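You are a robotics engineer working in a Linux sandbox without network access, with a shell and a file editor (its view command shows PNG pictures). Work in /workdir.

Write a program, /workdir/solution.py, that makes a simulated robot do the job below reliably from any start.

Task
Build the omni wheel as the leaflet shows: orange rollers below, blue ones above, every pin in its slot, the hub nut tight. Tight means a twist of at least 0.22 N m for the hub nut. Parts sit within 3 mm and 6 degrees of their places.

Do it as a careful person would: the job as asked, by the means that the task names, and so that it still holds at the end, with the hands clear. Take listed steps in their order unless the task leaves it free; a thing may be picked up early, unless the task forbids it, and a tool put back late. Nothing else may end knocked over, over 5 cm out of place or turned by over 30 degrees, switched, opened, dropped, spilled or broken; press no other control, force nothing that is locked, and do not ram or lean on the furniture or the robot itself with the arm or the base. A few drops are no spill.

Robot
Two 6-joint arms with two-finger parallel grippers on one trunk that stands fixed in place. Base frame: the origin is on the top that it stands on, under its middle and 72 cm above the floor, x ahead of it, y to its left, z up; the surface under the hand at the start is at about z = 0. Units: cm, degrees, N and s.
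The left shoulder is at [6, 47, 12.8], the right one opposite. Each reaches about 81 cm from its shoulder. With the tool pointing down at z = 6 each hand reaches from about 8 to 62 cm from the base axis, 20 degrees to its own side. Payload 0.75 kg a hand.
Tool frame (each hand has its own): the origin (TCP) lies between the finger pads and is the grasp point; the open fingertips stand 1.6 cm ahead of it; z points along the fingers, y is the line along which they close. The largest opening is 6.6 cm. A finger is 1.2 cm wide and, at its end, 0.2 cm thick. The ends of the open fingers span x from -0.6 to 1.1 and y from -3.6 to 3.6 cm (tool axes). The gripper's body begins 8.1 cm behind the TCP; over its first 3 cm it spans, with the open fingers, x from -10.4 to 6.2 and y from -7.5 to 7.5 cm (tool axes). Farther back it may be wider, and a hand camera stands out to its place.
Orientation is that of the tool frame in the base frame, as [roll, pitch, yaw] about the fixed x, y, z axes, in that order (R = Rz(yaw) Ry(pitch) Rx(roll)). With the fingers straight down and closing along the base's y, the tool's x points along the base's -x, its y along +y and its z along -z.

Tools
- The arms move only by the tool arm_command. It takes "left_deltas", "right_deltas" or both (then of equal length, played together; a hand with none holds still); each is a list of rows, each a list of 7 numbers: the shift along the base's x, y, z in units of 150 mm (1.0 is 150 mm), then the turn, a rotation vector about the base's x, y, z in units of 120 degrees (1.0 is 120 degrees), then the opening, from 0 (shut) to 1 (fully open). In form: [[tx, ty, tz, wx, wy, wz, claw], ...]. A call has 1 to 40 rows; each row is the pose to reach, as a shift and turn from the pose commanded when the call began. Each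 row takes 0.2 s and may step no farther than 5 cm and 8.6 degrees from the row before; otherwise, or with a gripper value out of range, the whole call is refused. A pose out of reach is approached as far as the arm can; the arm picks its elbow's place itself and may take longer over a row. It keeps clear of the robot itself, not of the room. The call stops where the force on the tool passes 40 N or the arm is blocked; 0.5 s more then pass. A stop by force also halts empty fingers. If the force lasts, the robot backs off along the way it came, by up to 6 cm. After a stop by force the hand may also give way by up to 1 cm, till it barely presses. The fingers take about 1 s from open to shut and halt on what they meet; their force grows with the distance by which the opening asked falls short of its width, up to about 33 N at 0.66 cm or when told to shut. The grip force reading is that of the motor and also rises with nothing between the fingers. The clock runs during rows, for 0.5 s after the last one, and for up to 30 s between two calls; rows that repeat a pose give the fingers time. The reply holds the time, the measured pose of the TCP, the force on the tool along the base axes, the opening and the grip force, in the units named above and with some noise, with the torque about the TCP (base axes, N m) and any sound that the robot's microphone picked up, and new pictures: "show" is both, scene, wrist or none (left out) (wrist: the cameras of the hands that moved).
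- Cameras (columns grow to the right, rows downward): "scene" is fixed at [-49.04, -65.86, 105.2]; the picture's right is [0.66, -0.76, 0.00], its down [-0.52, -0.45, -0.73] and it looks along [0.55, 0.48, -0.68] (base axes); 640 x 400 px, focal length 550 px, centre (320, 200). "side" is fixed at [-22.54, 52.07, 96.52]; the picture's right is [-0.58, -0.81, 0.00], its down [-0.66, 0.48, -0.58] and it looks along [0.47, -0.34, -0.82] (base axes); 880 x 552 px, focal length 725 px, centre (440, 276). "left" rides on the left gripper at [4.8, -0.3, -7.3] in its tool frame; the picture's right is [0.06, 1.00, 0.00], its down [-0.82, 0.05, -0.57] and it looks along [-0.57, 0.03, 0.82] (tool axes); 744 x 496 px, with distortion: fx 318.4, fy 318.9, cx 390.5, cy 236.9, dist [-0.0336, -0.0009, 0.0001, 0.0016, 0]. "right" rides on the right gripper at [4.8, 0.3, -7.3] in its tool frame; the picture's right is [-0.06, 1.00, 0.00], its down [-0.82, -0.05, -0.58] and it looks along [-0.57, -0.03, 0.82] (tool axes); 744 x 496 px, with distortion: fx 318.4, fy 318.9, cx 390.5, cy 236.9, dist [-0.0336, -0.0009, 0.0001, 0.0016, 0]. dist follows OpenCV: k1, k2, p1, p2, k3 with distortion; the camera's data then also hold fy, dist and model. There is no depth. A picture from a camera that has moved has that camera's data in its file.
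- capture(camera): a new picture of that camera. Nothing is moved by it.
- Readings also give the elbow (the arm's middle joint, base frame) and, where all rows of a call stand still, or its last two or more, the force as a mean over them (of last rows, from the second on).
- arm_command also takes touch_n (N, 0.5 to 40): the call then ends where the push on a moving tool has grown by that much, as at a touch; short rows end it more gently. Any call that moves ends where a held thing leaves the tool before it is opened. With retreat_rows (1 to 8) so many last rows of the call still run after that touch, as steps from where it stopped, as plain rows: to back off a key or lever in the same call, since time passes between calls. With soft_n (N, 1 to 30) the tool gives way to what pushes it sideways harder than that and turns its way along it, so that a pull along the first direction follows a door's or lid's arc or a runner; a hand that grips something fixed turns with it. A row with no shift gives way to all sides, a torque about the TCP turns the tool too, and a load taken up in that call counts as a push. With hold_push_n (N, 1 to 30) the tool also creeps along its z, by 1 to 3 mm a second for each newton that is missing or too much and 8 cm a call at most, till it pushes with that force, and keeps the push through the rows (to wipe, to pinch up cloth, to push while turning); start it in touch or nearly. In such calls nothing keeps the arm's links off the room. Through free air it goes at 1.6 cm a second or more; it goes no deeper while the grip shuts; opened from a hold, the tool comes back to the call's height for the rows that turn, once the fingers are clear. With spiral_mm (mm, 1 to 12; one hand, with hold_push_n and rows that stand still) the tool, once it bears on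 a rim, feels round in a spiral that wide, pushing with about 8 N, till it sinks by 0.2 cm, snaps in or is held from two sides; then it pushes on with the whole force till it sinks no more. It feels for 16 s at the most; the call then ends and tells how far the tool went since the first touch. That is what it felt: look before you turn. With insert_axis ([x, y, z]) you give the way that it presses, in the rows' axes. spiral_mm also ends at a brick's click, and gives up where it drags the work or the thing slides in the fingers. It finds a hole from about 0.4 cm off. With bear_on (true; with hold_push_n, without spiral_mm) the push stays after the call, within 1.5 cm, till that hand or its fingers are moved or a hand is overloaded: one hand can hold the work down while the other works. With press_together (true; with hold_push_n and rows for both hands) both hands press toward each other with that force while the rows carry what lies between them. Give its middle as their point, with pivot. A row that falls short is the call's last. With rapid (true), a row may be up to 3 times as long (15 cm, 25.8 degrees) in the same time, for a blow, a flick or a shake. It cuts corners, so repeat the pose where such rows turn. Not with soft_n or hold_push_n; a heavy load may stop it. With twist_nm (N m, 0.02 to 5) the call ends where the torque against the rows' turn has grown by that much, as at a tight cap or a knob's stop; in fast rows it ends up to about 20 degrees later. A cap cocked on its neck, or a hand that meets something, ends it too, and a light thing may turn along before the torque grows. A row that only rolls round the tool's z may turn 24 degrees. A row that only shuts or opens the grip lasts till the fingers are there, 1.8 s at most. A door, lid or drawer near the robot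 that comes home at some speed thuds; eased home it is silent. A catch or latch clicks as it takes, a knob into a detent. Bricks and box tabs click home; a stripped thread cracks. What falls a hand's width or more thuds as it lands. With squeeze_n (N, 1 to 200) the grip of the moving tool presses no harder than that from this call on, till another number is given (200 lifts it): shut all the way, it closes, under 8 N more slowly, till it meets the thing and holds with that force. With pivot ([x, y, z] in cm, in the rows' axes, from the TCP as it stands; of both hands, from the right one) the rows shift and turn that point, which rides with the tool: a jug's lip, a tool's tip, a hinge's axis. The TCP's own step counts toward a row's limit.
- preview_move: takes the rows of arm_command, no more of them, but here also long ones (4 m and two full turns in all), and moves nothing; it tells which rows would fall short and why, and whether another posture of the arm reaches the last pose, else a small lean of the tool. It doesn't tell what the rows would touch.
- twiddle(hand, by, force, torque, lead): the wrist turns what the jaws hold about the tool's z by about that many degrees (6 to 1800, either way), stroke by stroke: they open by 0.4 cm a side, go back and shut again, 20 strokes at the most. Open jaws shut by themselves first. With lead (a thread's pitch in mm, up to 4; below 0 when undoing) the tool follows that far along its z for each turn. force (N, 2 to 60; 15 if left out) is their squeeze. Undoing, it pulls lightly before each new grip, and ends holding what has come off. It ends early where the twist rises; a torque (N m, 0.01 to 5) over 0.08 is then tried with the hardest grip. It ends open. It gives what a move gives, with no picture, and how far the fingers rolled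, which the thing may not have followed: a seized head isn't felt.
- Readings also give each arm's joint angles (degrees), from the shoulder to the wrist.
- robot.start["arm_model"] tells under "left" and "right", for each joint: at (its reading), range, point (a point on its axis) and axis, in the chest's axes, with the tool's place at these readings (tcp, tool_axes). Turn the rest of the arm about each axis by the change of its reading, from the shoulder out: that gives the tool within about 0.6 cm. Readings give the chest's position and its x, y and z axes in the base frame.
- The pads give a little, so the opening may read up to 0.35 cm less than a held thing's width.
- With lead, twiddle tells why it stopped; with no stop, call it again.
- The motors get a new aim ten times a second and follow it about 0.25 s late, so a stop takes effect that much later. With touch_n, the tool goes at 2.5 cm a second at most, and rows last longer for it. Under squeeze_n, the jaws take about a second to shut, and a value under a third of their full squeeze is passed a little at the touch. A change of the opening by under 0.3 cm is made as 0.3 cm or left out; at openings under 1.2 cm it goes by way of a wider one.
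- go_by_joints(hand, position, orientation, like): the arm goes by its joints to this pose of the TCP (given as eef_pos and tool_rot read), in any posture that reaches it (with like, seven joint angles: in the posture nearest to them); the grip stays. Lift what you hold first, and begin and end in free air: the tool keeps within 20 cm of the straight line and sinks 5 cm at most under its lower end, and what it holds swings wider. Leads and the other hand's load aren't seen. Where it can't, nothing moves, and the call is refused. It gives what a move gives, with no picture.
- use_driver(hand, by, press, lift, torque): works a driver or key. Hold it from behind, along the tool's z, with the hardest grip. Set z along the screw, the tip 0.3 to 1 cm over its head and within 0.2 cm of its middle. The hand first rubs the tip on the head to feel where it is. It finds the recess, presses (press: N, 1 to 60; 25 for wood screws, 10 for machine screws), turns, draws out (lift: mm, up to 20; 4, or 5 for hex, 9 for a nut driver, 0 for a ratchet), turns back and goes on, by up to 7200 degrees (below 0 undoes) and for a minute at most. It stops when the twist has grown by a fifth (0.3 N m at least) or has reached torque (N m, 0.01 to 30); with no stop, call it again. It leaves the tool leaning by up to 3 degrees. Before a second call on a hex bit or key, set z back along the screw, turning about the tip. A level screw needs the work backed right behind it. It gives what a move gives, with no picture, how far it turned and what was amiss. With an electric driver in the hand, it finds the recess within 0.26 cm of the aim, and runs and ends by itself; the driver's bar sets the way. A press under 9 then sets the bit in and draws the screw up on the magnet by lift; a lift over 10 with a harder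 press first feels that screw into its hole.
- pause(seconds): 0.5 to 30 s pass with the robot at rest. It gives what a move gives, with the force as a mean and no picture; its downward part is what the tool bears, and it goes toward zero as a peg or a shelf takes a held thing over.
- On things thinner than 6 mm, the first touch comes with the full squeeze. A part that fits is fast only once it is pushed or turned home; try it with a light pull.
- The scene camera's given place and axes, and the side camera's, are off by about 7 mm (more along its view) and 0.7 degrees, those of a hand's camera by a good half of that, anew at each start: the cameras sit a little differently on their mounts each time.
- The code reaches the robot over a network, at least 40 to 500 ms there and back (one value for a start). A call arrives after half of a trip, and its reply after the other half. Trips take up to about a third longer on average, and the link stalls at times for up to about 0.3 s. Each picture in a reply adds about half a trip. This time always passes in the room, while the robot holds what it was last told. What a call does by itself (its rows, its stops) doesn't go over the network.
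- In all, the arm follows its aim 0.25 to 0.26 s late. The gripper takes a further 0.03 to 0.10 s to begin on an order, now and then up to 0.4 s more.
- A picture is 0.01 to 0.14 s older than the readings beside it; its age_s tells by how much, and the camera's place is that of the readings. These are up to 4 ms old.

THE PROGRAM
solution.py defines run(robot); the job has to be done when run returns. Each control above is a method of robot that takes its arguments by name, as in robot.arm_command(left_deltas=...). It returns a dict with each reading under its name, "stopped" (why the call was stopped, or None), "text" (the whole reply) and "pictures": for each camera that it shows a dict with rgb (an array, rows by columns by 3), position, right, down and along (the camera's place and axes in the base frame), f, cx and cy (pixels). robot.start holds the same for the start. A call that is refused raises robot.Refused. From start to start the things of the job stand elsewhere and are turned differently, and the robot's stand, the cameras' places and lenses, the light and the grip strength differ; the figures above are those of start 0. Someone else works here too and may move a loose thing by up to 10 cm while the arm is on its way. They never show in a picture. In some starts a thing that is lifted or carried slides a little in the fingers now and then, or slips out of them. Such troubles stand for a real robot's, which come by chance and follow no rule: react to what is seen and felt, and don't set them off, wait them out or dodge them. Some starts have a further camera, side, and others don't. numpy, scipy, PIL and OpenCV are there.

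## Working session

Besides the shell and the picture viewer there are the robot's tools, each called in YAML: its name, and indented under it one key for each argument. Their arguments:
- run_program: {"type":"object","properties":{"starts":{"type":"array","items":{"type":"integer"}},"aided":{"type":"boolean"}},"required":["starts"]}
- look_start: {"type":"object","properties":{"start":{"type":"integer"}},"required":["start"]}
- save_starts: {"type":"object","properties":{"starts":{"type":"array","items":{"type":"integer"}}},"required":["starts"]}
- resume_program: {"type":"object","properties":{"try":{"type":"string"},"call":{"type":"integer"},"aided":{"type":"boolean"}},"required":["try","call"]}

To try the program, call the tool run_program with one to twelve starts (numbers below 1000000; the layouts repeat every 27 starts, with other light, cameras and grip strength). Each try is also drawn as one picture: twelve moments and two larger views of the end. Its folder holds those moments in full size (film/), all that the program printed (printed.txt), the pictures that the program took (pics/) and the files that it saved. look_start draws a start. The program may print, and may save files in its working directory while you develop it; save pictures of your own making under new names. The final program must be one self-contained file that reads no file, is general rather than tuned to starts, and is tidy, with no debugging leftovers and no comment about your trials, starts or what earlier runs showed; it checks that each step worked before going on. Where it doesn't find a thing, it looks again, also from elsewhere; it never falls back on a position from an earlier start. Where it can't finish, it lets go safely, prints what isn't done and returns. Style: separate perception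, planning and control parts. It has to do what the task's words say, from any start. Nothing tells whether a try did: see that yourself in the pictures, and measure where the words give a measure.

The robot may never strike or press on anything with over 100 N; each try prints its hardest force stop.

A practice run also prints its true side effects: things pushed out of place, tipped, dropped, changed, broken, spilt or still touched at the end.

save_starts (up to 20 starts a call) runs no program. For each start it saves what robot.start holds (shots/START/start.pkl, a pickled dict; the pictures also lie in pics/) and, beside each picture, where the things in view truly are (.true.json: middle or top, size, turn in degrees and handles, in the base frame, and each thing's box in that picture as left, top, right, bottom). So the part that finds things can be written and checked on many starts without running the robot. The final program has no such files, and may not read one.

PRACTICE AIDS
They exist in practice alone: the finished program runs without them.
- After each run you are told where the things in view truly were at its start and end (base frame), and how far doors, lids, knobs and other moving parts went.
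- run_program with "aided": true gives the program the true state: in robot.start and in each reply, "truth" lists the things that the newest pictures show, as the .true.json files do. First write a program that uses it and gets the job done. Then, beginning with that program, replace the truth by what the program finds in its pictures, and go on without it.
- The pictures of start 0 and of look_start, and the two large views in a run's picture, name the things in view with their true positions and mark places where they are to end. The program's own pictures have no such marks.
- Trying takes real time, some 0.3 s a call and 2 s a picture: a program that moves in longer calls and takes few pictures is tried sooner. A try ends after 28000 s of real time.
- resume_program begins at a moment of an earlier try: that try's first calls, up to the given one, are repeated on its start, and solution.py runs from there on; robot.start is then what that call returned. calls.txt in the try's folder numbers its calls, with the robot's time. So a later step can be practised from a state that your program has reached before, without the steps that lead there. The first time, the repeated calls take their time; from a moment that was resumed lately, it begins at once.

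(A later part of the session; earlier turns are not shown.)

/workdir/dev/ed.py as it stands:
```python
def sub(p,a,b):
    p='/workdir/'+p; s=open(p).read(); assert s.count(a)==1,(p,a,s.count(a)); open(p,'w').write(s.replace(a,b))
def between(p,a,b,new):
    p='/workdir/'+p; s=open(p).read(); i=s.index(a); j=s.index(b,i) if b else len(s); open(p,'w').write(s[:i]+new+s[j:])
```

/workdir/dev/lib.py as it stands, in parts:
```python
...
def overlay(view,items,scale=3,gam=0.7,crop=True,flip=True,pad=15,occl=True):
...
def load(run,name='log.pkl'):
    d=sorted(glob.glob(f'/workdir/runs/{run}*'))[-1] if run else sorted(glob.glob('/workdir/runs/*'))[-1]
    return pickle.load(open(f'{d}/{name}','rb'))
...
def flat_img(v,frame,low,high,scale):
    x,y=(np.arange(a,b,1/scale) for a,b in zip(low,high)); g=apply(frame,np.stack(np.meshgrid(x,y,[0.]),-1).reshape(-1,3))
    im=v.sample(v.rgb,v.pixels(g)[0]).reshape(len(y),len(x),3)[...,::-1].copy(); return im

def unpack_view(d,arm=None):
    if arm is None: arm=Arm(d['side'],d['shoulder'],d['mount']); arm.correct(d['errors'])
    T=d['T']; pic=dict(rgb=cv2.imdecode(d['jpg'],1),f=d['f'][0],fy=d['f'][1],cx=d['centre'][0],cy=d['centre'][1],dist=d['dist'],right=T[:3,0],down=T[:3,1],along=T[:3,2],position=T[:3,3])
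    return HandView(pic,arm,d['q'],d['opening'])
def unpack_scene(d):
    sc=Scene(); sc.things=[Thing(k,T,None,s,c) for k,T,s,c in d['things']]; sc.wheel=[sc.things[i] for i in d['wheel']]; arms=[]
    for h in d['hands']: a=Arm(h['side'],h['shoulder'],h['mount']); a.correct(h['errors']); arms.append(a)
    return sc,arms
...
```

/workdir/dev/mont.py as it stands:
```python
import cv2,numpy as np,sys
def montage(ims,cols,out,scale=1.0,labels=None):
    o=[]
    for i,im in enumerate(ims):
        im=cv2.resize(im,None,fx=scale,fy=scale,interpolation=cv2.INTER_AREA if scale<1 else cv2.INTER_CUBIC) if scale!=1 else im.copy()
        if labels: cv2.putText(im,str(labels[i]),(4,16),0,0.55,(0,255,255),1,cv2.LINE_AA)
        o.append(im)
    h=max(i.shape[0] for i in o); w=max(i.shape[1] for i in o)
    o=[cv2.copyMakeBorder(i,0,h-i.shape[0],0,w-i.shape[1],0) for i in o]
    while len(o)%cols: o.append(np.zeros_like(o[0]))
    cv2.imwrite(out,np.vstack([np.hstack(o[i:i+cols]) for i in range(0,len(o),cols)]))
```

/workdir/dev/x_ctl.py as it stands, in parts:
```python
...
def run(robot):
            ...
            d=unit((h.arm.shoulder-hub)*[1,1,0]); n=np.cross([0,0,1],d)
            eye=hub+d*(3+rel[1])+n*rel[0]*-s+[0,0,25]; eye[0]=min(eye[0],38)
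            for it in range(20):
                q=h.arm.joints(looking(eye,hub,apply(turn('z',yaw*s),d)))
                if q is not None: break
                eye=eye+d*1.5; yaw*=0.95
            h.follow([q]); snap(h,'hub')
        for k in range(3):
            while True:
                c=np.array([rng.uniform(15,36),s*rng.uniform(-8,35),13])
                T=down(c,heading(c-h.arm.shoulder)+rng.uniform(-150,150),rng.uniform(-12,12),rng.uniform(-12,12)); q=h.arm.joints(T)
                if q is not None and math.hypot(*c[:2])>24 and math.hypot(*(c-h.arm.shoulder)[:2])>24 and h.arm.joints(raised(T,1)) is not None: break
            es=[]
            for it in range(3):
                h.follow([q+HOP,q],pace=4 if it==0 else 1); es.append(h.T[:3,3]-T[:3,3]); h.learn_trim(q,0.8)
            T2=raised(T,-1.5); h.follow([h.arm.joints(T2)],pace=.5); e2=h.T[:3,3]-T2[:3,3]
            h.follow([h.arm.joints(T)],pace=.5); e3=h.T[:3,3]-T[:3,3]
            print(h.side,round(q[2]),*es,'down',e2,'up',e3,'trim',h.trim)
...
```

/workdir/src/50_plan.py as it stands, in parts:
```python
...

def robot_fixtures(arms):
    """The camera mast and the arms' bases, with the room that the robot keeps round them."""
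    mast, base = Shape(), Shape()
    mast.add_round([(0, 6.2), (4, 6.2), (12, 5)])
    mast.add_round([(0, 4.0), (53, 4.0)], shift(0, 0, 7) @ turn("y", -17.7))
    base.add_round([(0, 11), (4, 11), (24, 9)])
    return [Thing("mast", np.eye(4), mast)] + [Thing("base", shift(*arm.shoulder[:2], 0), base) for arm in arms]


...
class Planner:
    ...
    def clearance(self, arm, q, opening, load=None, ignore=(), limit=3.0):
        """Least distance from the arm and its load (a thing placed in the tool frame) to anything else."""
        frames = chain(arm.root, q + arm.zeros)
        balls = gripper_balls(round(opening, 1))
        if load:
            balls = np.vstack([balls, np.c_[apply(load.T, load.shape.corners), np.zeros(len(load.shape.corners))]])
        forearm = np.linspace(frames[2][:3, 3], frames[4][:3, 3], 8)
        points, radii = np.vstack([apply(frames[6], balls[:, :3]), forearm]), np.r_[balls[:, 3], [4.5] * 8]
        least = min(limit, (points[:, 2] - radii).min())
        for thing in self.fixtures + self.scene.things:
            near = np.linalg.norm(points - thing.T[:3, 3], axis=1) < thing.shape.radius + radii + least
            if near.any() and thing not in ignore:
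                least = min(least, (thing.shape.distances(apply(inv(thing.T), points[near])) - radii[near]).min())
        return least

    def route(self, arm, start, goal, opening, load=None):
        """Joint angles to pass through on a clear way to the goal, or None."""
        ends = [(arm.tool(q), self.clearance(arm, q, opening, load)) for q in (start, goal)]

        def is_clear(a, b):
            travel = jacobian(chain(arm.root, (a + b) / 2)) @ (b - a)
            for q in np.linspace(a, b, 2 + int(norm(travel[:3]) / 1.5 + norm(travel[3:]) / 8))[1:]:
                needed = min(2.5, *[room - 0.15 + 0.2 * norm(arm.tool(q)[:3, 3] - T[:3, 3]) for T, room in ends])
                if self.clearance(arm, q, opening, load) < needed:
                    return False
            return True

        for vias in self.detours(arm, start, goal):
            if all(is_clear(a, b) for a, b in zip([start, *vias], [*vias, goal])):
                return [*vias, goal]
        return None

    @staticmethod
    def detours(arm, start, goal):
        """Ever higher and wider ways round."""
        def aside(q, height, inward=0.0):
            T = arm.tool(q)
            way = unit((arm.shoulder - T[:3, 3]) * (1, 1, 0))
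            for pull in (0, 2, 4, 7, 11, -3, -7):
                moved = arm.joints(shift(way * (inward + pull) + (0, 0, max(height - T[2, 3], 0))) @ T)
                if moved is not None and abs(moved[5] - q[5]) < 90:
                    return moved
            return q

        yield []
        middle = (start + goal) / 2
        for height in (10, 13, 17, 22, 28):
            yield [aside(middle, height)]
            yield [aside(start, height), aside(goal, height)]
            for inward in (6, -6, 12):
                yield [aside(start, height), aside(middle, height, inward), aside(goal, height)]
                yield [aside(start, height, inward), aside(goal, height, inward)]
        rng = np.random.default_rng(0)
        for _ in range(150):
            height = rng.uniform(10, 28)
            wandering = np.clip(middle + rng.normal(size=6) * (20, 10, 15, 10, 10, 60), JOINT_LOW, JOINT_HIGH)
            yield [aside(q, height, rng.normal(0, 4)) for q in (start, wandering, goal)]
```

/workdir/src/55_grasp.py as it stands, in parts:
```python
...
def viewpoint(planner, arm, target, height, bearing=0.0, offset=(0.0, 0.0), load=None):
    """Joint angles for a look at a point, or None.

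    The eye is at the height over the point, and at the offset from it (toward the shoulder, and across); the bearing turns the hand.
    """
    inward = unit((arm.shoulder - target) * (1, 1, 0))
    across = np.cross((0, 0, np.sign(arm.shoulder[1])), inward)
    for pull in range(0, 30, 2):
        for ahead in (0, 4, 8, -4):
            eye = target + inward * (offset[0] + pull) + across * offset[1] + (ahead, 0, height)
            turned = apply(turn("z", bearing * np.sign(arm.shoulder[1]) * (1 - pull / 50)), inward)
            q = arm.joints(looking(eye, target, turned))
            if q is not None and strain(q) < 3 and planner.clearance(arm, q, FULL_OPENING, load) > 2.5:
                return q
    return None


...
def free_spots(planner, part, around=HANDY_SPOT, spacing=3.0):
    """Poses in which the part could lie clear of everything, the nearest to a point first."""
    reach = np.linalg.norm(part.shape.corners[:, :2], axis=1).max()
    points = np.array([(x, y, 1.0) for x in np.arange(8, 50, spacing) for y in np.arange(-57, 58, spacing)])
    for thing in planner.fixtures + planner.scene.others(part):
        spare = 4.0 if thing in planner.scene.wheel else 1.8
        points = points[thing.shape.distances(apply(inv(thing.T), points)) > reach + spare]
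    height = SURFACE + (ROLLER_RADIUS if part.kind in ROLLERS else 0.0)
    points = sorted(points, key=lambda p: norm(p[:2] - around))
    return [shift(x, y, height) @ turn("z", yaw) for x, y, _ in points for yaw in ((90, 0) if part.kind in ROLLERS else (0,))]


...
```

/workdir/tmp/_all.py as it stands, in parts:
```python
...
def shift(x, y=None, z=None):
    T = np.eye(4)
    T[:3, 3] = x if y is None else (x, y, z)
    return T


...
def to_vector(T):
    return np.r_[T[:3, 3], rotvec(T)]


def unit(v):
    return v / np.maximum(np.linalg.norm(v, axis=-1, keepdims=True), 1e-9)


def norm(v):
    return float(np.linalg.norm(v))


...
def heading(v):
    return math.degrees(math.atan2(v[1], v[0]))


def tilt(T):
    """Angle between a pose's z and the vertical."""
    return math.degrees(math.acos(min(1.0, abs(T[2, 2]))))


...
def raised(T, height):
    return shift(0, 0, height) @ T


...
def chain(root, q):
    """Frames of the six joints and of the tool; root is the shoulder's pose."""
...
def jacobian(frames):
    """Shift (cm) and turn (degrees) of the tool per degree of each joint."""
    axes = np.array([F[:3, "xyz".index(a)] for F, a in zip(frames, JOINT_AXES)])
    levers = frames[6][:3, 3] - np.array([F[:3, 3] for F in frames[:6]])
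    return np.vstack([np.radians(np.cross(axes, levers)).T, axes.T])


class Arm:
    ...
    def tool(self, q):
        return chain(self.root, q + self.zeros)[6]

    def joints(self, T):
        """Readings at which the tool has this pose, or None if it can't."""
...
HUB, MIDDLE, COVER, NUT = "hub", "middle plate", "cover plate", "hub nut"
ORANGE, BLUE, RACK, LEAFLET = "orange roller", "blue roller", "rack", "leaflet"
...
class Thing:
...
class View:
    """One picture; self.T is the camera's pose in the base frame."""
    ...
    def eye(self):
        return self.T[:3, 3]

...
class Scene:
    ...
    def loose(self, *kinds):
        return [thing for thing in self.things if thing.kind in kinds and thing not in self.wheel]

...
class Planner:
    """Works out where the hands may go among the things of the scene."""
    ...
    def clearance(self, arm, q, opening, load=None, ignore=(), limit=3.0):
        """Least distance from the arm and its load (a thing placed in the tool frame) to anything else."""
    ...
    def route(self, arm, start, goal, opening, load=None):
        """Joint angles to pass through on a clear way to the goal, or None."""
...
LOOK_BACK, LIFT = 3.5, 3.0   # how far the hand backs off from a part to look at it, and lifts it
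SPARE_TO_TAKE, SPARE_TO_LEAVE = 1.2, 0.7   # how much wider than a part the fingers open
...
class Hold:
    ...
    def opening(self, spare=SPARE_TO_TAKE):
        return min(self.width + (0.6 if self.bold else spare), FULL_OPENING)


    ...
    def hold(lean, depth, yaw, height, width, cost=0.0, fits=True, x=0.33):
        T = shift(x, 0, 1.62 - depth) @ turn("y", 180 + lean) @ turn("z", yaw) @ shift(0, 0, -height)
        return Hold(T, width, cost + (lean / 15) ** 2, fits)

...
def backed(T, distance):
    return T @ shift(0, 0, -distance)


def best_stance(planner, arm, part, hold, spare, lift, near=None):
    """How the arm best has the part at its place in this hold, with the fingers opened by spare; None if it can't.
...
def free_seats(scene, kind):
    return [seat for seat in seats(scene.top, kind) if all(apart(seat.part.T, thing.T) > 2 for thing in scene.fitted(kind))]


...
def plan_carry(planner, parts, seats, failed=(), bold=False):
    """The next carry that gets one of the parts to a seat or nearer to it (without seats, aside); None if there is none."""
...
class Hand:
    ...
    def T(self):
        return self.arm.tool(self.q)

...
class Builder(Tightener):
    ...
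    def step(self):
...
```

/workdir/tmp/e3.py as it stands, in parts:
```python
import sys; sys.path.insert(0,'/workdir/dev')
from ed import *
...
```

```bash
cd /workdir && cat > dev/t44.py <<'EOF'
from lib import *
L=load('023_start14')
for s in L['scenes'][-14:]: print(s['call'],[ (h['side'],h['q'].round(0),h['load'] and h['load'][0]) for h in s['hands']])
s=[s for s in L['scenes'] if s['call']==425][1]
sc,arms=unpack_scene(s); pl=Planner(arms,sc)
for t in sc.things: print(t.kind,t.T[:3,3],to_vector(t.T)[3:])
nut=sc.loose(NUT)[0]
c=plan_carry(pl,[nut],free_seats(sc,NUT))
arm=c.arm
st=best_stance(pl,arm,nut,c.hold,SPARE_TO_TAKE,LIFT)
print(st.T,tilt(st.T),st.cost)
for d in (0,1.5,3.5,6,8,10,14):
    q=arm.joints(backed(st.T,d)); print('back',d,q,None if q is None else pl.clearance(arm,q,c.hold.opening(),ignore=[nut]))
for d in (3,6,8,10,14):
    q=arm.joints(raised(st.T,d)); print('up',d,q,None if q is None else pl.clearance(arm,q,c.hold.opening(),ignore=[nut]))
way=unit((arm.shoulder-st.T[:3,3])*(1,1,0))
for d in (2,4,6,8,10,14,20):
    q=arm.joints(shift(way*d)@backed(st.T,3.5)); print('in',d,q,None if q is None else pl.clearance(arm,q,c.hold.opening(),ignore=[nut]))
q0=[h for h in s['hands'] if h['side']==arm.side][0]['q']
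print(q0)
t=time.time(); print(pl.route(arm,q0,arm.joints(backed(st.T,3.5)),6.6),time.time()-t)
t=time.time(); print(pl.route(arm,q0,arm.joints(backed(st.T,3.5)),c.hold.opening()),time.time()-t)
EOF
cd dev && python3 t44.py
```

```text
407 [('left', array([ -2., -31., 120.,   4.,  92.,  -2.]), None), ('right', array([ 27.,  -1.,  70.,   5., 111.,  32.]), None)]
419 [('left', array([ -2., -31., 120.,   4.,  92.,  -2.]), None), ('right', array([58., 27., 72., -1., 81., 39.]), None)]
424 [('left', array([ -2., -31., 120.,   4.,  92.,  -2.]), None), ('right', array([ 70.,  25.,  80., -23.,  72.,  -9.]), None)]
424 [('left', array([ -2., -31., 120.,   4.,  92.,  -2.]), None), ('right', array([ 70.,  25.,  80., -23.,  72.,  -9.]), None)]
425 [('left', array([ -2., -31., 120.,   4.,  92.,  -2.]), None), ('right', array([ 70.,  23.,  76., -23.,  77., -12.]), None)]
425 [('left', array([ -2., -31., 120.,   4.,  92.,  -2.]), None), ('right', array([ 70.,  23.,  76., -23.,  77., -12.]), None)]
425 [('left', array([ -2., -31., 120.,   4.,  92.,  -2.]), None), ('right', array([ 70.,  23.,  76., -23.,  77., -12.]), None)]
425 [('left', array([ -2., -31., 120.,   4.,  92.,  -2.]), None), ('right', array([ 70.,  23.,  76., -23.,  77., -12.]), None)]
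435 [('left', array([ -2., -31., 120.,   4.,  92.,  -2.]), None), ('right', array([ 9., 50., 44., -1., 86., -3.]), 'hub nut')]
436 [('left', array([ -2., -31., 120.,   4.,  92.,  -2.]), None), ('right', array([ 9., 50., 44., -1., 86., -3.]), 'hub nut')]
437 [('left', array([ -2., -31., 120.,   4.,  92.,  -2.]), None), ('right', array([ 9., 50., 44., -1., 86., -3.]), 'hub nut')]
438 [('left', array([ -2., -31., 120.,   4.,  92.,  -2.]), None), ('right', array([ 9., 50., 44., -1., 86., -3.]), 'hub nut')]
439 [('left', array([ -2., -31., 120.,   4.,  92.,  -2.]), None), ('right', array([ 9., 50., 44., -1., 86., -3.]), 'hub nut')]
440 [('left', array([ -2., -31., 120.,   4.,  92.,  -2.]), None), ('right', array([ 9., 50., 44., -1., 86., -3.]), 'hub nut')]
hub [32.21 -6.19  0.18] [ 0.26 -0.04 21.11]
leaflet [51.3  -5.37  0.73] [ 47.09 -48.42 -80.94]
hub nut [ 61.85 -38.43   0.09] [0.05 0.07 0.09]
rack [32.29 10.24 -0.01] [-0.28 -0.02 -0.25]
rack [32.38 19.05  0.07] [0.4  0.21 0.97]
rack [ 32.05 -29.77  -0.19] [ 0.36 -0.01 -0.48]
rack [ 32.34 -20.86   0.06] [0.04 0.3  5.78]
orange roller [36.22 -9.43  1.44] [ 0.24 -0.11 51.11]
orange roller [28.21 -2.96  1.47] [   0.13    0.3  -128.89]
orange roller [33.01 -1.11  1.47] [  0.04  -0.39 171.11]
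orange roller [37.02 -4.34  1.46] [  0.18  -0.25 111.11]
orange roller [27.41 -8.05  1.44] [  0.22   0.16 -68.89]
orange roller [ 31.42 -11.28   1.43] [ 0.26  0.03 -8.89]
middle plate [32.21 -6.19  1.68] [ 0.26 -0.04 21.11]
blue roller [37.3  -7.    4.02] [ 0.22 -0.18 81.11]
blue roller [35.45 -2.2   4.04] [  0.12  -0.32 141.11]
blue roller [ 34.07 -11.01   4.  ] [ 0.26 -0.04 21.11]
blue roller [30.36 -1.4   4.04] [   0.06    0.36 -158.89]
blue roller [27.13 -5.41  4.03] [  0.19   0.23 -98.89]
blue roller [ 28.98 -10.21   4.  ] [  0.25   0.09 -38.89]
cover plate [32.21 -6.21  4.25] [ 0.26 -0.04 21.11]
[[ -0.97  -0.26  -0.    61.85]
 [ -0.26   0.97   0.   -38.43]
 [  0.     0.    -1.     2.06]
 [  0.     0.     0.     1.  ]] 0.0896937224582482 0.9454573995806203
back 0 [ 9.4  50.95 48.62 -0.63 80.77 -2.85] 0.43876920901826777
back 1.5 [ 9.4  50.25 47.06 -0.64 83.03 -2.85] 1.6985080753305568
back 3.5 [ 9.4  49.58 44.5  -0.64 86.26 -2.85] 1.739208386916831
back 6 [ 9.39 49.26 40.32 -0.64 90.76 -2.85] 1.7900837763996642
back 8 [ 9.39 49.59 35.89 -0.64 94.87 -2.84] 1.8307840879859207
back 10 [ 9.39 50.77 29.79 -0.63 99.79 -2.84] 1.8714843995721808
back 14 None None
up 3 [ 9.4  49.7  45.22 -0.64 85.42 -2.85] 1.725191213375942
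up 6 [ 9.4  49.24 40.37 -0.64 90.74 -2.84] 1.7823995851110106
up 8 [ 9.4  49.55 35.96 -0.64 94.84 -2.83] 1.8205384996010907
up 10 [ 9.4  50.71 29.91 -0.63 99.73 -2.83] 1.8586774140911317
up 14 None None
in 2 [ 9.4  43.68 55.52 -0.63 81.14 -2.85] 1.901162149330974
in 4 [ 9.41 38.82 64.4  -0.63 77.13 -2.85] 2.23094252063841
in 6 [ 9.41 34.52 72.06 -0.63 73.77 -2.86] 2.5607228919458316
in 8 [ 9.42 30.58 78.92 -0.63 70.84 -2.85] 2.890503263253257
in 10 [ 9.42 26.89 85.2  -0.63 68.26 -2.85] 3.0
in 14 [ 9.43 19.96 96.53 -0.63 63.85 -2.85] 3.0
in 20 [  9.46  10.13 111.43  -0.62  58.78  -2.83] 3.0
[ 70.47  23.36  76.43 -22.62  77.16 -11.9 ]
None 6.189170598983765
None 5.49597430229187
```

View /workdir/runs/023_start14/film.png

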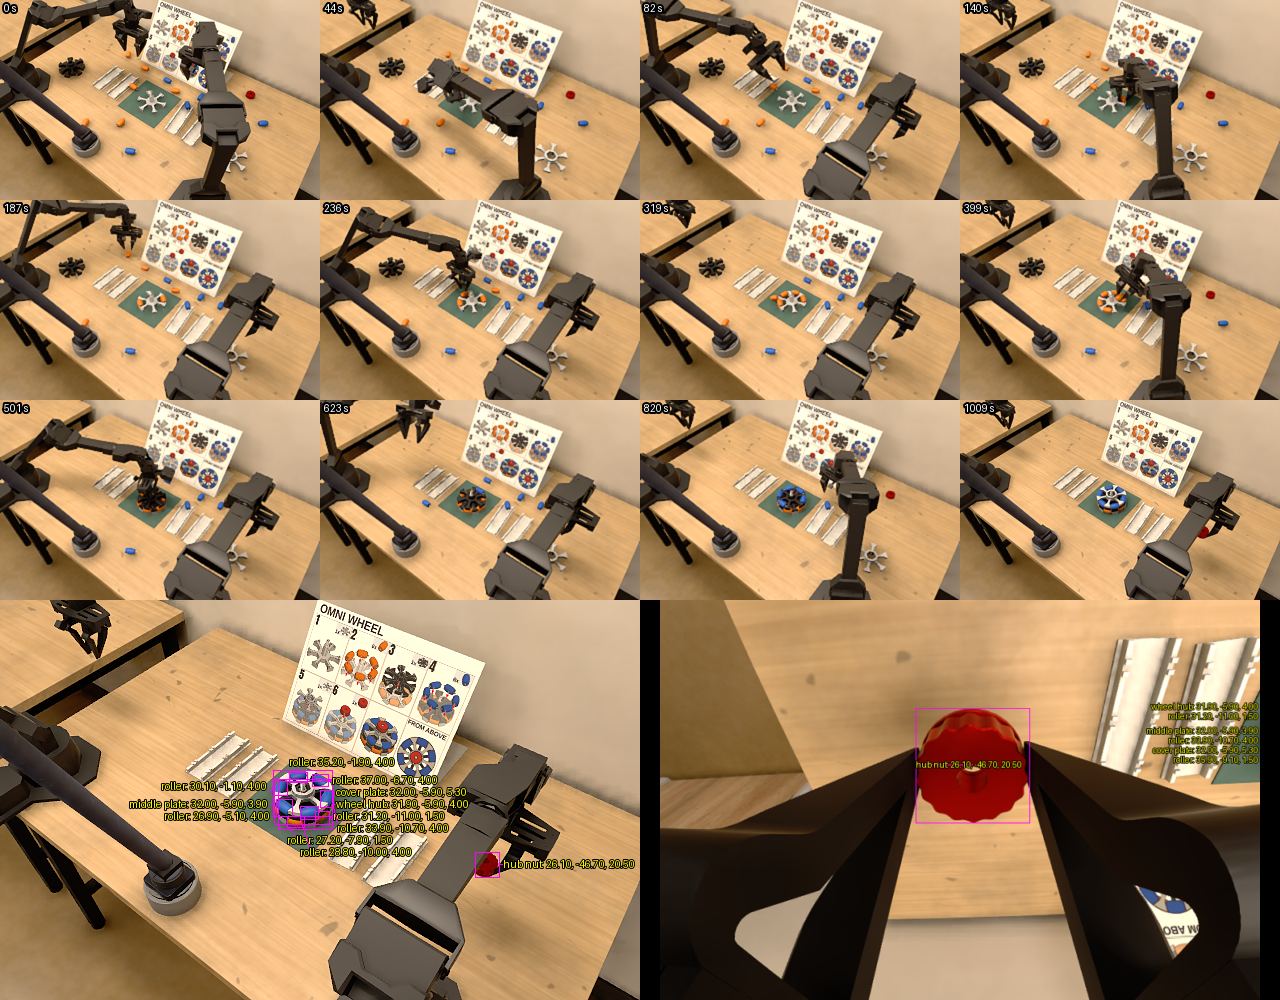

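```bash
cd /workdir && ls shots | tr '\n' ' '; cat > dev/t45.py <<'EOF'
from lib import *
ims=[];labs=[]
for s in (0,3,5,8,11,14,17,20,22,23,25,26):
    f=f'/workdir/shots/{s}/start.pkl'
    if not os.path.exists(f): continue
    st=pickle.load(open(f,'rb'))
    v=View(st['pictures']['scene'])
    im=flat_img(v,np.eye(4),(-10,-80),(110,80),3)
    for x in (60,70,80,90): cv2.line(im,(int((x+10)*3),0),(int((x+10)*3),im.shape[0]),(0,0,255),1)
    ims.append(im); labs.append(str(s))
montage(ims,4,'/workdir/tmp/a.png',1.0,labs)
EOF
cd dev && python3 t45.py
```

```text
0 1 10 11 12 13 14 15 16 17 18 19 2 20 21 22 23 24 25 26 27 3 4 5 6 7 8 9 
```

View /workdir/tmp/a.png

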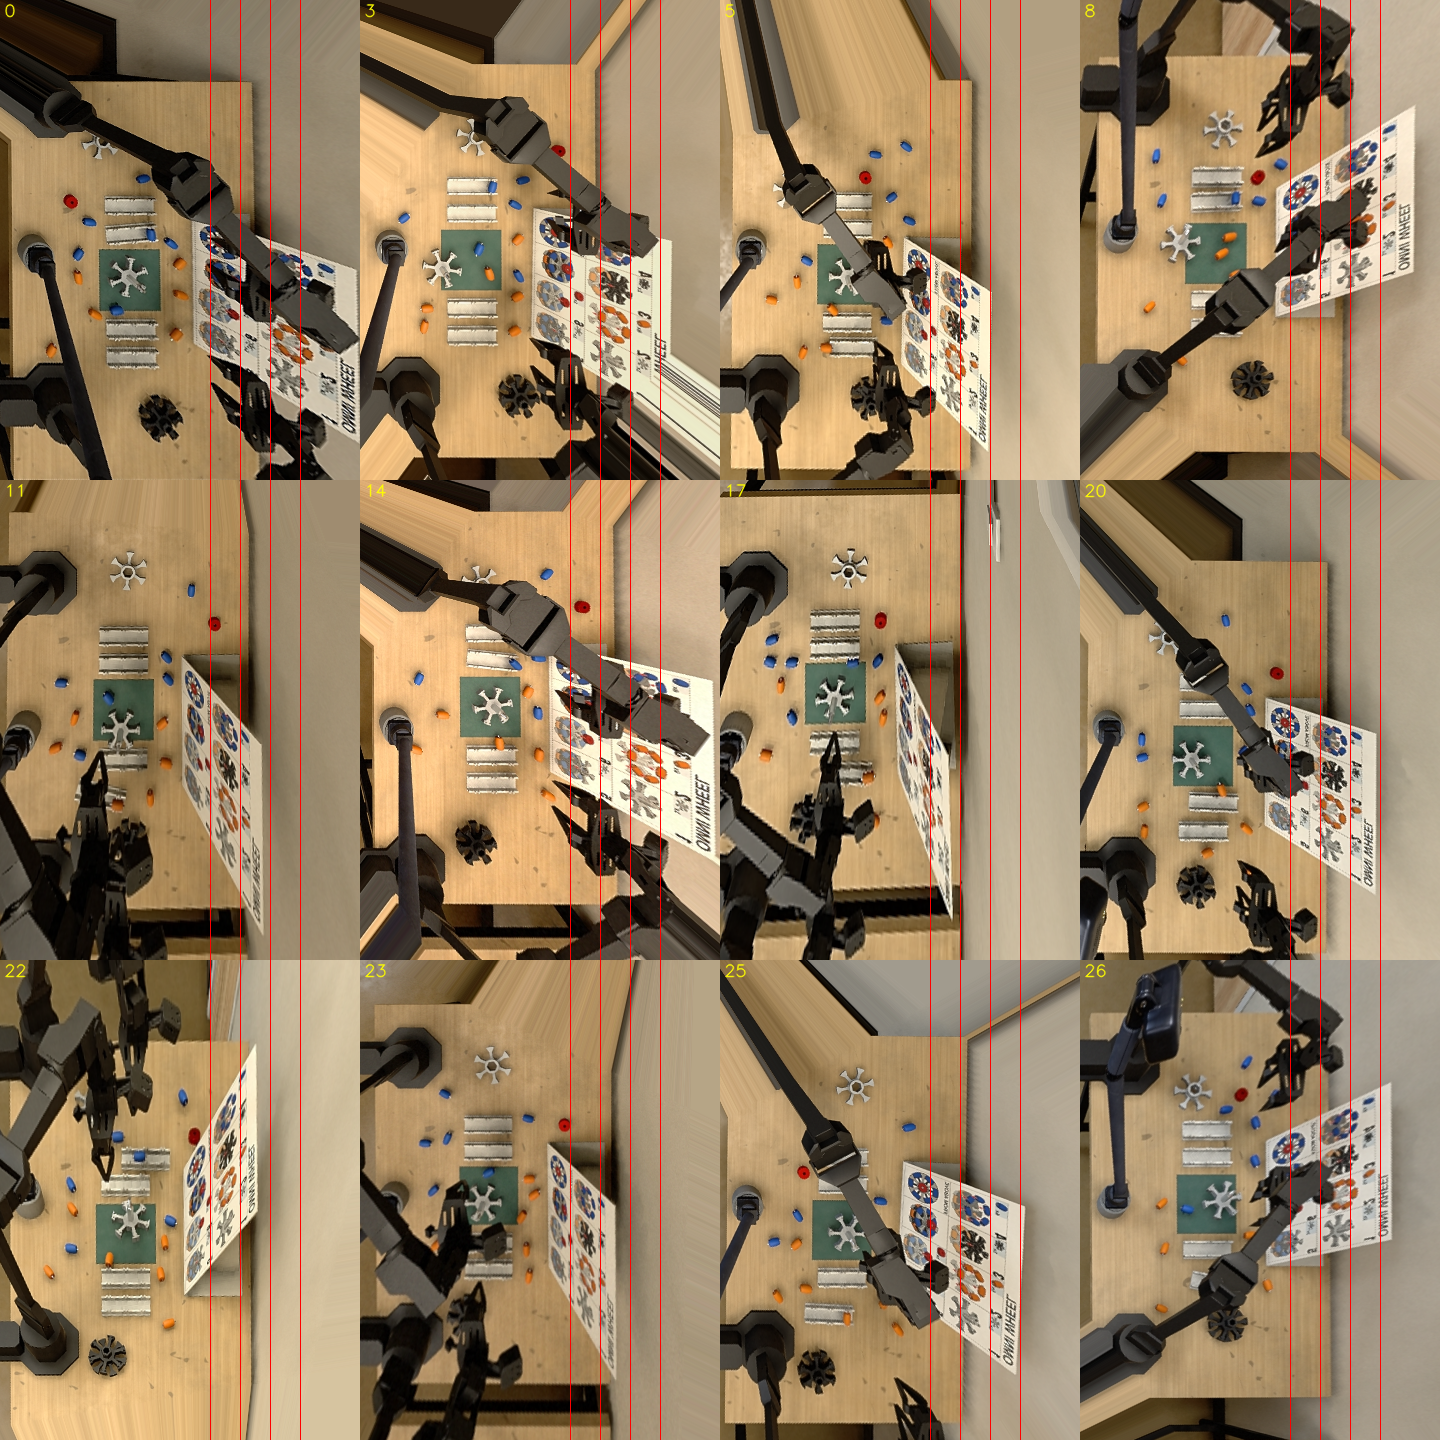

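```bash
cd /workdir && cp -r src old/src_023 && cat > tmp/e1.py <<'EOF'
import sys; sys.path.insert(0,'/workdir/dev')
from ed import *
sub('src/50_plan.py','''def robot_fixtures(arms):''','''ROOMY = 2.5          # clearance for moves at speed
WALL_BEHIND = 21.5   # from the leaflet's lower edge to the wall at the table's far side


def robot_fixtures(arms):''')
sub('src/50_plan.py','''        least = min(limit, (points[:, 2] - radii).min())
''','''        wall = min((thing.T[0, 3] + WALL_BEHIND for thing in self.scene.things if thing.kind == LEAFLET), default=math.inf)
        least = min(limit, (points[:, 2] - radii).min(), wall - (points[:, 0] + radii).max())
''')
s=open('/workdir/src/50_plan.py').read()
a=s.index('    def route(self'); b=s.index('    @staticmethod\n    def detours')
s=s[:a]+'''    def route(self, arm, start, goal, opening, load=None):
        """Joint angles to pass through on a clear way to the goal, or None."""
        def room(q):
            return self.clearance(arm, q, opening, load)

        if way := self.connect(arm, start, goal, room, 40):
            return way
        out, back = (self.way_out(arm, q, room) for q in (start, goal))
        way = self.connect(arm, out[-1], back[-1], room, 200)
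        return way and [*out[1:], *way, *back[-2::-1]]

    def connect(self, arm, start, goal, room, tries):
        """The first detour that has room all along; near its ends it may have as little as they have."""
        ends = [(arm.tool(q), room(q)) for q in (start, goal)]

        def is_clear(a, b):
            travel = jacobian(chain(arm.root, (a + b) / 2)) @ (b - a)
            return all(room(q) >= min(ROOMY, *[least - 0.15 + 0.2 * norm(arm.tool(q)[:3, 3] - T[:3, 3]) for T, least in ends])
                       for q in np.linspace(a, b, 2 + int(norm(travel[:3]) / 1.5 + norm(travel[3:]) / 8))[1:])

        for vias in itertools.islice(self.detours(arm, start, goal), tries):
            if all(is_clear(a, b) for a, b in zip([start, *vias], [*vias, goal])):
                return [*vias, goal]
        return None

    @staticmethod
    def way_out(arm, q, room):
        """Joint angles from a tight place on, in short steps that each gain most room."""
        way = [q]
        while room(way[-1]) < ROOMY + 0.3 and len(way) < 12:
            steps = [arm.joints(shift(*step) @ arm.tool(way[-1])) for step in itertools.product((0, -1.5, 1.5), (0, -1.5, 1.5), (1.5, 0))]
            best = max((step for step in steps if step is not None and abs(step[5] - q[5]) < 90), key=room, default=q)
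            if room(best) < room(way[-1]) + 0.02:
                break
            way.append(best)
        return way

'''+s[b:]
s=s.replace('''        for _ in range(150):
            height = rng''','''        while True:
            height = rng''')
open('/workdir/src/50_plan.py','w').write(s)
sub('src/55_grasp.py','for y in np.arange(-57, 58, spacing)','for y in np.arange(-45, 46, spacing)')
sub('src/55_grasp.py','FULL_OPENING, load) > 2.5:','FULL_OPENING, load) > ROOMY:')
EOF
python3 tmp/e1.py && cd dev && python3 t44.py | tail -32
```

```text
blue roller [35.45 -2.2   4.04] [  0.12  -0.32 141.11]
blue roller [ 34.07 -11.01   4.  ] [ 0.26 -0.04 21.11]
blue roller [30.36 -1.4   4.04] [   0.06    0.36 -158.89]
blue roller [27.13 -5.41  4.03] [  0.19   0.23 -98.89]
blue roller [ 28.98 -10.21   4.  ] [  0.25   0.09 -38.89]
cover plate [32.21 -6.21  4.25] [ 0.26 -0.04 21.11]
[[  0.    -1.    -0.    61.85]
 [ -1.    -0.     0.   -38.43]
 [ -0.     0.    -1.     2.06]
 [  0.     0.     0.     1.  ]] 0.0896937224582482 1.3276593972126831
back 0 [  9.4   50.95  48.62  -0.63  80.77 -77.85] 0.43802643873665503
back 1.5 [  9.4   50.25  47.06  -0.64  83.03 -77.85] 0.8332444449846705
back 3.5 [  9.4   49.58  44.5   -0.64  86.26 -77.85] 0.8521951393738996
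back 6 [  9.39  49.26  40.32  -0.64  90.76 -77.85] 0.8758835073604119
back 8 [  9.39  49.59  35.89  -0.64  94.87 -77.84] 0.8948342017496338
back 10 [  9.39  50.77  29.79  -0.63  99.79 -77.84] 0.9137848961388522
back 14 None None
up 3 [  9.4   49.7   45.22  -0.64  85.42 -77.85] 0.8447585935284168
up 6 [  9.4   49.24  40.37  -0.64  90.74 -77.84] 0.8704857628640768
up 8 [  9.4   49.55  35.96  -0.64  94.84 -77.83] 0.8876372090878619
up 10 [  9.4   50.71  29.91  -0.63  99.73 -77.83] 0.9047886553116258
up 14 None None
in 2 [  9.4   43.68  55.52  -0.63  81.14 -77.85] 1.1819755106813248
in 4 [  9.41  38.82  64.4   -0.63  77.13 -77.85] 1.51175588198875
in 6 [  9.41  34.52  72.06  -0.63  73.77 -77.86] 1.8415362532961859
in 8 [  9.42  30.58  78.92  -0.63  70.84 -77.85] 2.171316624603611
in 10 [  9.42  26.89  85.2   -0.63  68.26 -77.85] 2.50109699591104
in 14 [  9.43  19.96  96.53  -0.63  63.85 -77.85] 3.0
in 20 [  9.46  10.13 111.43  -0.62  58.78 -77.83] 3.0
[ 70.47  23.36  76.43 -22.62  77.16 -11.9 ]
[array([ 73.41,   1.55, 107.43, -23.77,  69.75,  -5.48]), array([  6.57,  16.91,  92.04,  -0.64,  71.4 , -80.7 ]), array([  6.53,  43.03,  50.95,  -0.64,  86.37, -80.71]), array([  8.09,  43.93,  52.17,  -0.64,  84.25, -79.16]), array([  9.4 ,  49.58,  44.5 ,  -0.64,  86.26, -77.85])] 0.9897212982177734
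[array([ 73.41,   1.55, 107.43, -23.77,  69.75,  -5.48]), array([  6.57,  16.91,  92.04,  -0.64,  71.4 , -80.7 ]), array([  6.53,  43.03,  50.95,  -0.64,  86.37, -80.71]), array([  8.09,  43.93,  52.17,  -0.64,  84.25, -79.16]), array([  9.4 ,  49.58,  44.5 ,  -0.64,  86.26, -77.85])] 1.0224051475524902
```

```bash
cd /workdir && awk -F'[][ ]' '$2>=275 && $2<=362' runs/023_start13/printed.txt | cut -c1-190
```

```text
[275 606]    #112 refit blue r sup 0.80 n 161 moved [-0.44 -0.04 -0.29 -0.    0.   -1.54]
[277 610]   at grip [ 0.01  0.06  0.1  -0.1  -0.01  0.06] tilt 0.08
[278 612]   gripped 2.17 29.0
[281 618]    #113 load blue r sup 0.80 n 120 moved [-0.04  0.01  0.14  0.    0.26 -0.38]
[281 618]    #114 wheel middle sup 0.70 n 617 moved [-0.08 -0.02  0.   -0.07  0.33 -0.06]
[284 624]    #115 load blue r sup 0.73 n 119 moved [-0.02 -0.01  0.06  0.    0.24 -0.44]
[284 624]    #116 wheel middle sup 0.71 n 421 moved [-0.02  0.03  0.04 -0.17  0.09 -0.03]
[284 624]   hover error [ 0.03 -0.05  1.69  0.   -0.45 -0.46] tilt 10.02
[286 626]    #117 load blue r sup 0.77 n 120 moved [ 0.02  0.01 -0.01  0.   -1.23  0.48]
[286 626]    #118 wheel middle sup 0.71 n 371 moved [ 0.07 -0.05 -0.03  0.03  0.01  0.26]
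[286 626]   down error [-0.04 -0.03  0.02  0.    0.79  0.45] lead -0.07
[289 630]    #119 wheel middle sup 0.68 n 515 moved [-0.02 -0.   -0.01 -0.04 -0.1   0.02]
[289 630]    #120 refit blue r sup 0.89 n 115 moved [-0.01  0.01  0.09  0.   -0.23  0.45]
[289 630]   RESULT True [-0.   -0.01  0.09  0.   -0.21  0.43]
[289 630] CARRY blue roller [ 38.01 -26.44   1.25] right lean 0 cost 8.71 seat [33.23 -7.47  3.9 ]
[291 636]    #121 refit blue r sup 0.81 n 145 moved [ 0.15 -0.25  0.13  0.   -0.6   0.1 ]
[293 640]   at grip [-0.26  0.2  -1.06 -0.54 -0.89  0.2 ] tilt 0.64
[293 640]   gripped 3.5 0.6
[295 643] SETBACK the fingers didn't get hold of the blue roller
[296 645] CARRY blue roller [ 26.15 -34.17   1.25] right lean 10 cost 11.92 seat [ 28.45 -16.59   3.97]
[298 652]    #122 refit blue r sup 0.82 n 144 moved [ 0.25 -0.06  0.39 -0.   -1.17  0.32]
[300 656]   at grip [-0.06  0.   -0.05  0.05 -0.07 -0.28] tilt 8.83
[301 658]   gripped 2.17 29.0
[304 662]    #123 load blue r sup 0.88 n 124 moved [-0.05  0.    0.22  0.    2.84 -0.04]
[304 662]    #124 wheel middle sup 0.72 n 473 moved [ 0.04  0.04  0.01  0.01 -0.12 -0.02]
[307 666]    #125 load blue r sup 0.83 n 125 moved [-0.01 -0.01  0.03 -0.   -0.51 -0.33]
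[307 666]    #126 wheel middle sup 0.68 n 411 moved [-0.    0.01  0.    0.04  0.08  0.  ]
[307 666]   hover error [ 0.05 -0.04  1.58  0.    0.46 -0.43] tilt 12.45
[309 669]    #127 load blue r sup 0.75 n 124 moved [ 0.02 -0.   -0.01  0.    0.24 -0.16]
[309 669]    #128 wheel middle sup 0.68 n 379 moved [-0.    0.   -0.02 -0.06 -0.03  0.28]
[309 669]   down error [-0.    0.06 -0.01  0.    0.12 -0.59] lead -0.01
[312 672]    #129 wheel middle sup 0.71 n 511 moved [ 0.01  0.02  0.03  0.05 -0.04  0.01]
[312 672]    #130 refit blue r sup 0.89 n 112 moved [ 0.01 -0.01  0.08  0.   -2.19 -1.1 ]
[312 672]   RESULT True [ 0.02 -0.03  0.05  0.   -2.21 -1.11]
[314 680]    #131 refit blue r sup 0.88 n 142 moved [  -0.23   -2.      0.03   -4.51   -0.   -179.86]
[314 680] CARRY blue roller [ 37.97 -24.18   1.4 ] right lean 0 cost 1.79 seat [33.21 -7.38  3.93]
[316 688]    #132 refit blue r sup 0.81 n 122 moved [ 0.04 -0.01  0.    0.    1.56  0.85]
[318 692]   at grip [-0.32  0.14 -0.98 -0.66 -1.01 -0.08] tilt 0.68
[318 692]   gripped 3.44 0.1
[320 695] SETBACK the fingers didn't get hold of the blue roller
[321 697] CARRY blue roller [ 38.   -24.19   1.41] right lean 0 cost 4.64 seat [33.21 -7.38  3.93]
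[323 699]    #133 refit blue r sup 0.83 n 140 moved [ 0.28  0.19 -0.    0.   -0.34 -0.17]
[325 703]   at grip [-0.09  0.13  0.03 -0.02 -0.18 -0.31] tilt 1.01
[326 709]   gripped 2.79 29.0
[328 712] SETBACK the fingers didn't get hold of the blue roller
[329 714] CARRY blue roller [ 38.27 -23.98   1.41] right lean 10 cost 7.07 seat [33.21 -7.38  3.93]
[331 716]    #134 refit blue r sup 0.79 n 115 moved [ 0.05 -0.2  -0.14  0.   -1.35 -0.03]
[333 720]   at grip [-0.03  0.16  0.02 -0.21 -0.04 -0.25] tilt 12.36
[334 726]   gripped 2.79 29.5
[336 729] SETBACK the fingers didn't get hold of the blue roller
[337 731] CARRY blue roller [ 38.34 -24.18   1.26] right lean 10 cost 9.98 seat [33.21 -7.38  3.93]
[339 734]    #135 refit blue r sup 0.92 n 124 moved [-0.11 -0.15  0.1  -0.    1.93 -0.57]
[341 738]   at grip [-0.14  0.08 -0.08 -0.28  0.04  0.13] tilt 9.57
[342 743]   gripped 2.79 29.4
[344 746] SETBACK the fingers didn't get hold of the blue roller
[345 748] CARRY blue roller [ 38.24 -24.34   1.36] right lean 0 cost 10.97 seat [33.21 -7.38  3.93]
[347 751]    #136 refit blue r sup 0.84 n 133 moved [-0.02 -0.22  0.02  0.    0.5  -0.61]
[349 755]   at grip [0.02 0.02 0.11 0.02 0.15 0.  ] tilt 0.07
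[350 760]   gripped 2.79 28.5
[352 764] SETBACK the fingers didn't get hold of the blue roller
[355 769]    #137 refit blue r sup 0.87 n 148 moved [-0.11 -0.26 -0.   -0.   -0.83 -0.7 ]
[355 769] CARRY blue roller [ 38.12 -24.83   1.37] right lean 0 cost 22.69 [17.    0.    1.25] None
[357 779]    #138 refit blue r sup 0.71 n 156 moved [-0.03  0.07  0.01 -0.   -0.59 -1.3 ]
[359 783]   at grip [ 0.02 -0.06 -0.04 -0.02 -0.15  0.1 ] tilt 5.2
[360 785]   gripped 4.69 28.1
[362 787]    #139 load blue r sup 0.88 n 141 moved [-0.    0.03  0.02  0.   -0.89  0.51]
```

```bash
cd /workdir && cat > dev/t46.py <<'EOF'
from lib import *
L=load('023_start13')
for s in (L['scenes'][0],[s for s in L['scenes'] if s['call']<=321][-1]):
    print(s['call'])
    for k,T,su,c in s['things']:
        if k==RACK: print(k,T[:3,3],heading(T[:3,0]),su,c)
t0=L['truth0']
print(type(t0), t0.keys() if hasattr(t0,'keys') else '')
for t in (t0 if isinstance(t0,list) else sum(t0.values(),[])):
    if 'rack' in str(t.get('name')) : print(t)
ims=[]
for i in (121,131,133,136):
    f=L['fits'][i]; v=unpack_view(f['view'])
    ims.append(overlay(v,[Thing(f['kind'],f['T'])]+[Thing(k,T) for k,T in f['others'] if k==RACK],1.0,crop=False,occl=False))
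montage(ims,2,'/workdir/tmp/a.png',1.0)
EOF
cd dev && python3 t46.py | cut -c1-250; cat ../src/32_find.py
```

```text
0
320
rack [31.78 14.59 -0.16] -0.03235938058819012 0.8401216371432626 541
rack [31.79  5.61 -0.08] 0.15416096136746057 0.9198577806974535 420
rack [ 32.43 -25.73  -0.06] 2.0497413407231595 0.8056147842928189 525
rack [ 30.71 -34.05   0.02] -1.1150387523801597 0.8878091376930803 485
<class 'list'> 
# ============================================================================
# Perception, part 2: finding things
# ============================================================================

TABLE_LOW, TABLE_HIGH = np.array([-6.0, -72.0]), np.array([68.0, 72.0])
SURFACE = 0.1   # between the bare table and the mat
FALLEN_HEIGHTS = np.arange(SURFACE, 7.6, 0.8)
LYING = np.array([1.5, 1.5, 0.03, 0.3, 0.3, 20.0])   # doubt in the pose of a thing that lies flat on the table


def doubt(kind, shifts, turns):
    """Doubt in a part's pose; there is none in a turn that leaves it looking the same."""
    return np.r_[np.broadcast_to(shifts, 3), np.where((kind in ROLLERS, False, kind == NUT), 0.1, turns)]


def merit(thing):
    """How much of a picture speaks for a fitted thing."""
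    return (thing.support - 0.35) * thing.count


def colour_mask(view, kind):
    """Which pixels have the colour of a roller, the nut or a rack."""
    if kind not in view.masks:
        r, g, b = cv2.GaussianBlur(view.rgb.astype(np.float32), (0, 0), 0.8).transpose(2, 0, 1)
        if kind == BLUE:
            mask = binary_fill_holes((b > 1.5 * r + 6) & (b > 1.3 * g))
        elif kind == ORANGE:
            vivid = (r > 35) & (b < 0.25 * r) & (g < 0.65 * r - 0.4 * b)
            mask = binary_fill_holes((vivid | (r - b > 145)) & (g > 0.3 * r))
        elif kind == NUT:
            mask = binary_fill_holes((r > 30) & (b < 0.3 * r) & (g < 0.26 * r))
        else:
            mask = (r > 50) & (b > 0.68 * r) & (g < 1.1 * r)
        view.masks[kind] = mask.astype(np.uint8)
    return view.masks[kind]


def colour_share(view, thing, others=()):
    """How much of what should show of a roller, the nut or a rack has its colour."""
    if thing.kind == NUT:
        inside = ring(1.3, NUT_HEIGHT, 16)
    elif thing.kind == RACK:
        inside = np.array([(x, y, 0.35) for x in np.linspace(-7.5, 7.5, 16) for y in (-1, 1)])
    else:
        inside = np.vstack([apply(turn("y", 90), ring(0.6, x, 6)) for x in np.linspace(-1.3, 1.3, 5)])
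    points = apply(thing.T, inside)
    points = points[view.sees(points, others)]
    if len(points) < 0.3 * len(inside):
        return 0.0
    return float(view.sample(colour_mask(view, thing.kind), view.pixels(points)[0]).mean())


def rests(thing, others):
    """Whether a small part would touch the table or another thing, and not lie within one."""
    corners = apply(thing.T, thing.shape.corners)
    gaps = [other.shape.distances(apply(inv(other.T), corners)).min() for other in others
            if other.kind != LEAFLET and apart(other.T, thing.T) < other.shape.radius + 3]
    return abs(min([corners[:, 2].min(), *gaps])) < 0.7


def poses_behind(view, uv, kind, others, fallen):
    """Poses of a roller or the nut that would have its middle at a pixel."""
    middle, origin = (NUT_HEIGHT / 2, shift(0, 0, -NUT_HEIGHT / 2)) if kind == NUT else (ROLLER_RADIUS, np.eye(4))
    turns = [np.eye(4)] if kind == NUT else [turn("z", yaw) for yaw in range(0, 180, 30)]
    if fallen:
        turns += [turn("z", yaw) @ turn("y", 25) for yaw in range(0, 360, 40)]
    points = [view.on_plane(uv, height + middle)[0] for height in (FALLEN_HEIGHTS if fallen else [SURFACE])]
    poses = [shift(p) @ turned @ origin for p in points for turned in turns
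             if (p[:2] > TABLE_LOW).all() and (p[:2] < TABLE_HIGH).all() and view.sees(p[None], others)[0]]
    return [T for T in poses if not fallen or rests(Thing(kind, T), others)]


def find_coloured(view, kind, others=(), fallen=False):
    """Rollers of a colour, or the nut, that lie on the table or, if fallen, anyhow on the other things."""
    mask, found = colour_mask(view, kind).copy(), []

    def strike_out(thing):
        uv, inside = view.pixels(apply(thing.T, thing.shape.corners))
        if inside.any():
            cv2.fillConvexPoly(mask, cv2.convexHull(uv.round().astype(np.int32)), 0)

    for thing in others:
        if thing.kind == kind:
            strike_out(thing)
    for _ in range(60):
        depth = cv2.distanceTransform(mask, cv2.DIST_L2, 5)
        if depth.max() < 3:
            break
        labels = cv2.connectedComponents((depth > 0.7 * depth.max()).astype(np.uint8))[1]
        uv = np.argwhere(labels == labels.flat[depth.argmax()]).mean(0)[::-1]
        mask[labels == labels.flat[depth.argmax()]] = 0
        cv2.circle(mask, uv.round().astype(int).tolist(), round(1.5 * depth.max()), 0, -1)
        if depth.max() * norm(view.on_plane(uv, 1.0)[0] - view.eye) < 0.5 * view.f[0]:
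            continue
        fits = [home_in(view, Thing(kind, T), doubt(kind, 1.0, 15) if fallen else LYING, [*others, *found])
                for T in poses_behind(view, uv, kind, others, fallen)]
        best = max([thing for thing in fits if not fallen or rests(thing, others)], key=merit, default=None)
        if best and best.support > (0.55 if fallen else 0.45) and colour_share(view, best, others) > 0.7:
            found.append(best if kind == NUT else best.at(unrolled(best.T)))
            strike_out(best)
    return found


def find_fallen(view, kind, others, point):
    """Parts that have come to rest on other things, at any height and aslant; plates are looked for near the point."""
    if kind in SMALL:
        return find_coloured(view, kind, others, fallen=True)
    slants = [np.eye(4)] + [turn("z", way) @ turn("y", angle) for angle in (14, 32) for way in range(0, 360, 45)]
    guesses = [guess for height in np.arange(-1.4, 8, 1.5) for slant in slants for guess in
               likely_poses(view, SHAPES[kind], shift(*point[:2], height) @ slant, (-18, -18), (18, 18),
                            np.arange(0, 60, 6), 1, others, scale=3.5, slack=0.25)]
    fits = [home_in(view, Thing(kind, T), doubt(kind, 1.5, 10), others, 0.9)
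            for _, T in sorted(guesses, key=lambda guess: -guess[0])[:30] if -1.5 < T[2, 3] < 9]
    fits = [home_in(view, thing, doubt(kind, 1.5, 10), others) for thing in sorted(fits, key=merit)[-4:]]
    fits = [thing for thing in fits
            if thing.support > 0.57 and thing.count > 300 and apply(thing.T, thing.shape.corners)[:, 2].min() > -0.6]
    return sorted(fits, key=merit)[-1:]


def find_outlined(view, kind, others=(), low=TABLE_LOW, high=TABLE_HIGH):
    """Likely places of a hub, a plate or racks that lie flat in a rectangle of the table."""
    if kind != RACK:
        guesses = likely_poses(view, SHAPES[kind], np.eye(4), low, high, np.arange(0, 60, 5), 4, others, scale=4.0)
        return [home_in(view, Thing(kind, T), (1, 1, 1, 3, 3, 5), others) for score, T in guesses if score > 0.12]
    found = []
    for _, T in likely_poses(view, SHAPES[RACK], np.eye(4), low, high, np.arange(0, 180, 4), 14, others, scale=4.0):
        if colour_share(view, Thing(RACK, T), others) > 0.85:
            fits = [home_in(view, Thing(RACK, T @ shift(0, y, 0)), (1, 1, 0.3, 0.5, 0.5, 4), others, 0.5) for y in (-0.6, 0, 0.6)]
            found.append(max(fits, key=merit))
    return found


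def find_leaflet(view):
    """The likeliest pose of the leaflet, which leans back somewhere ahead, facing the robot."""
    guesses = []
    for x in np.arange(42, 62, 1.5):
        for yaw in (-10, -5, 0, 5, 10):
            frame = shift(x, 0, 0.55) @ turn("z", yaw - 90) @ turn("x", 60)
            guesses += [(score, T) for score, T in likely_poses(view, SHAPES[LEAFLET], frame, (-50, -2), (50, 32), [0], 3, scale=2.5, slack=0.35)
                        if abs(T[2, 3] - 0.55) < 1]
    guesses = sorted(guesses, key=lambda guess: -guess[0])[:3]
    return [home_in(view, Thing(LEAFLET, T), (2, 1, 2, 2, 4, 2), slack=1.2) for _, T in guesses]
```

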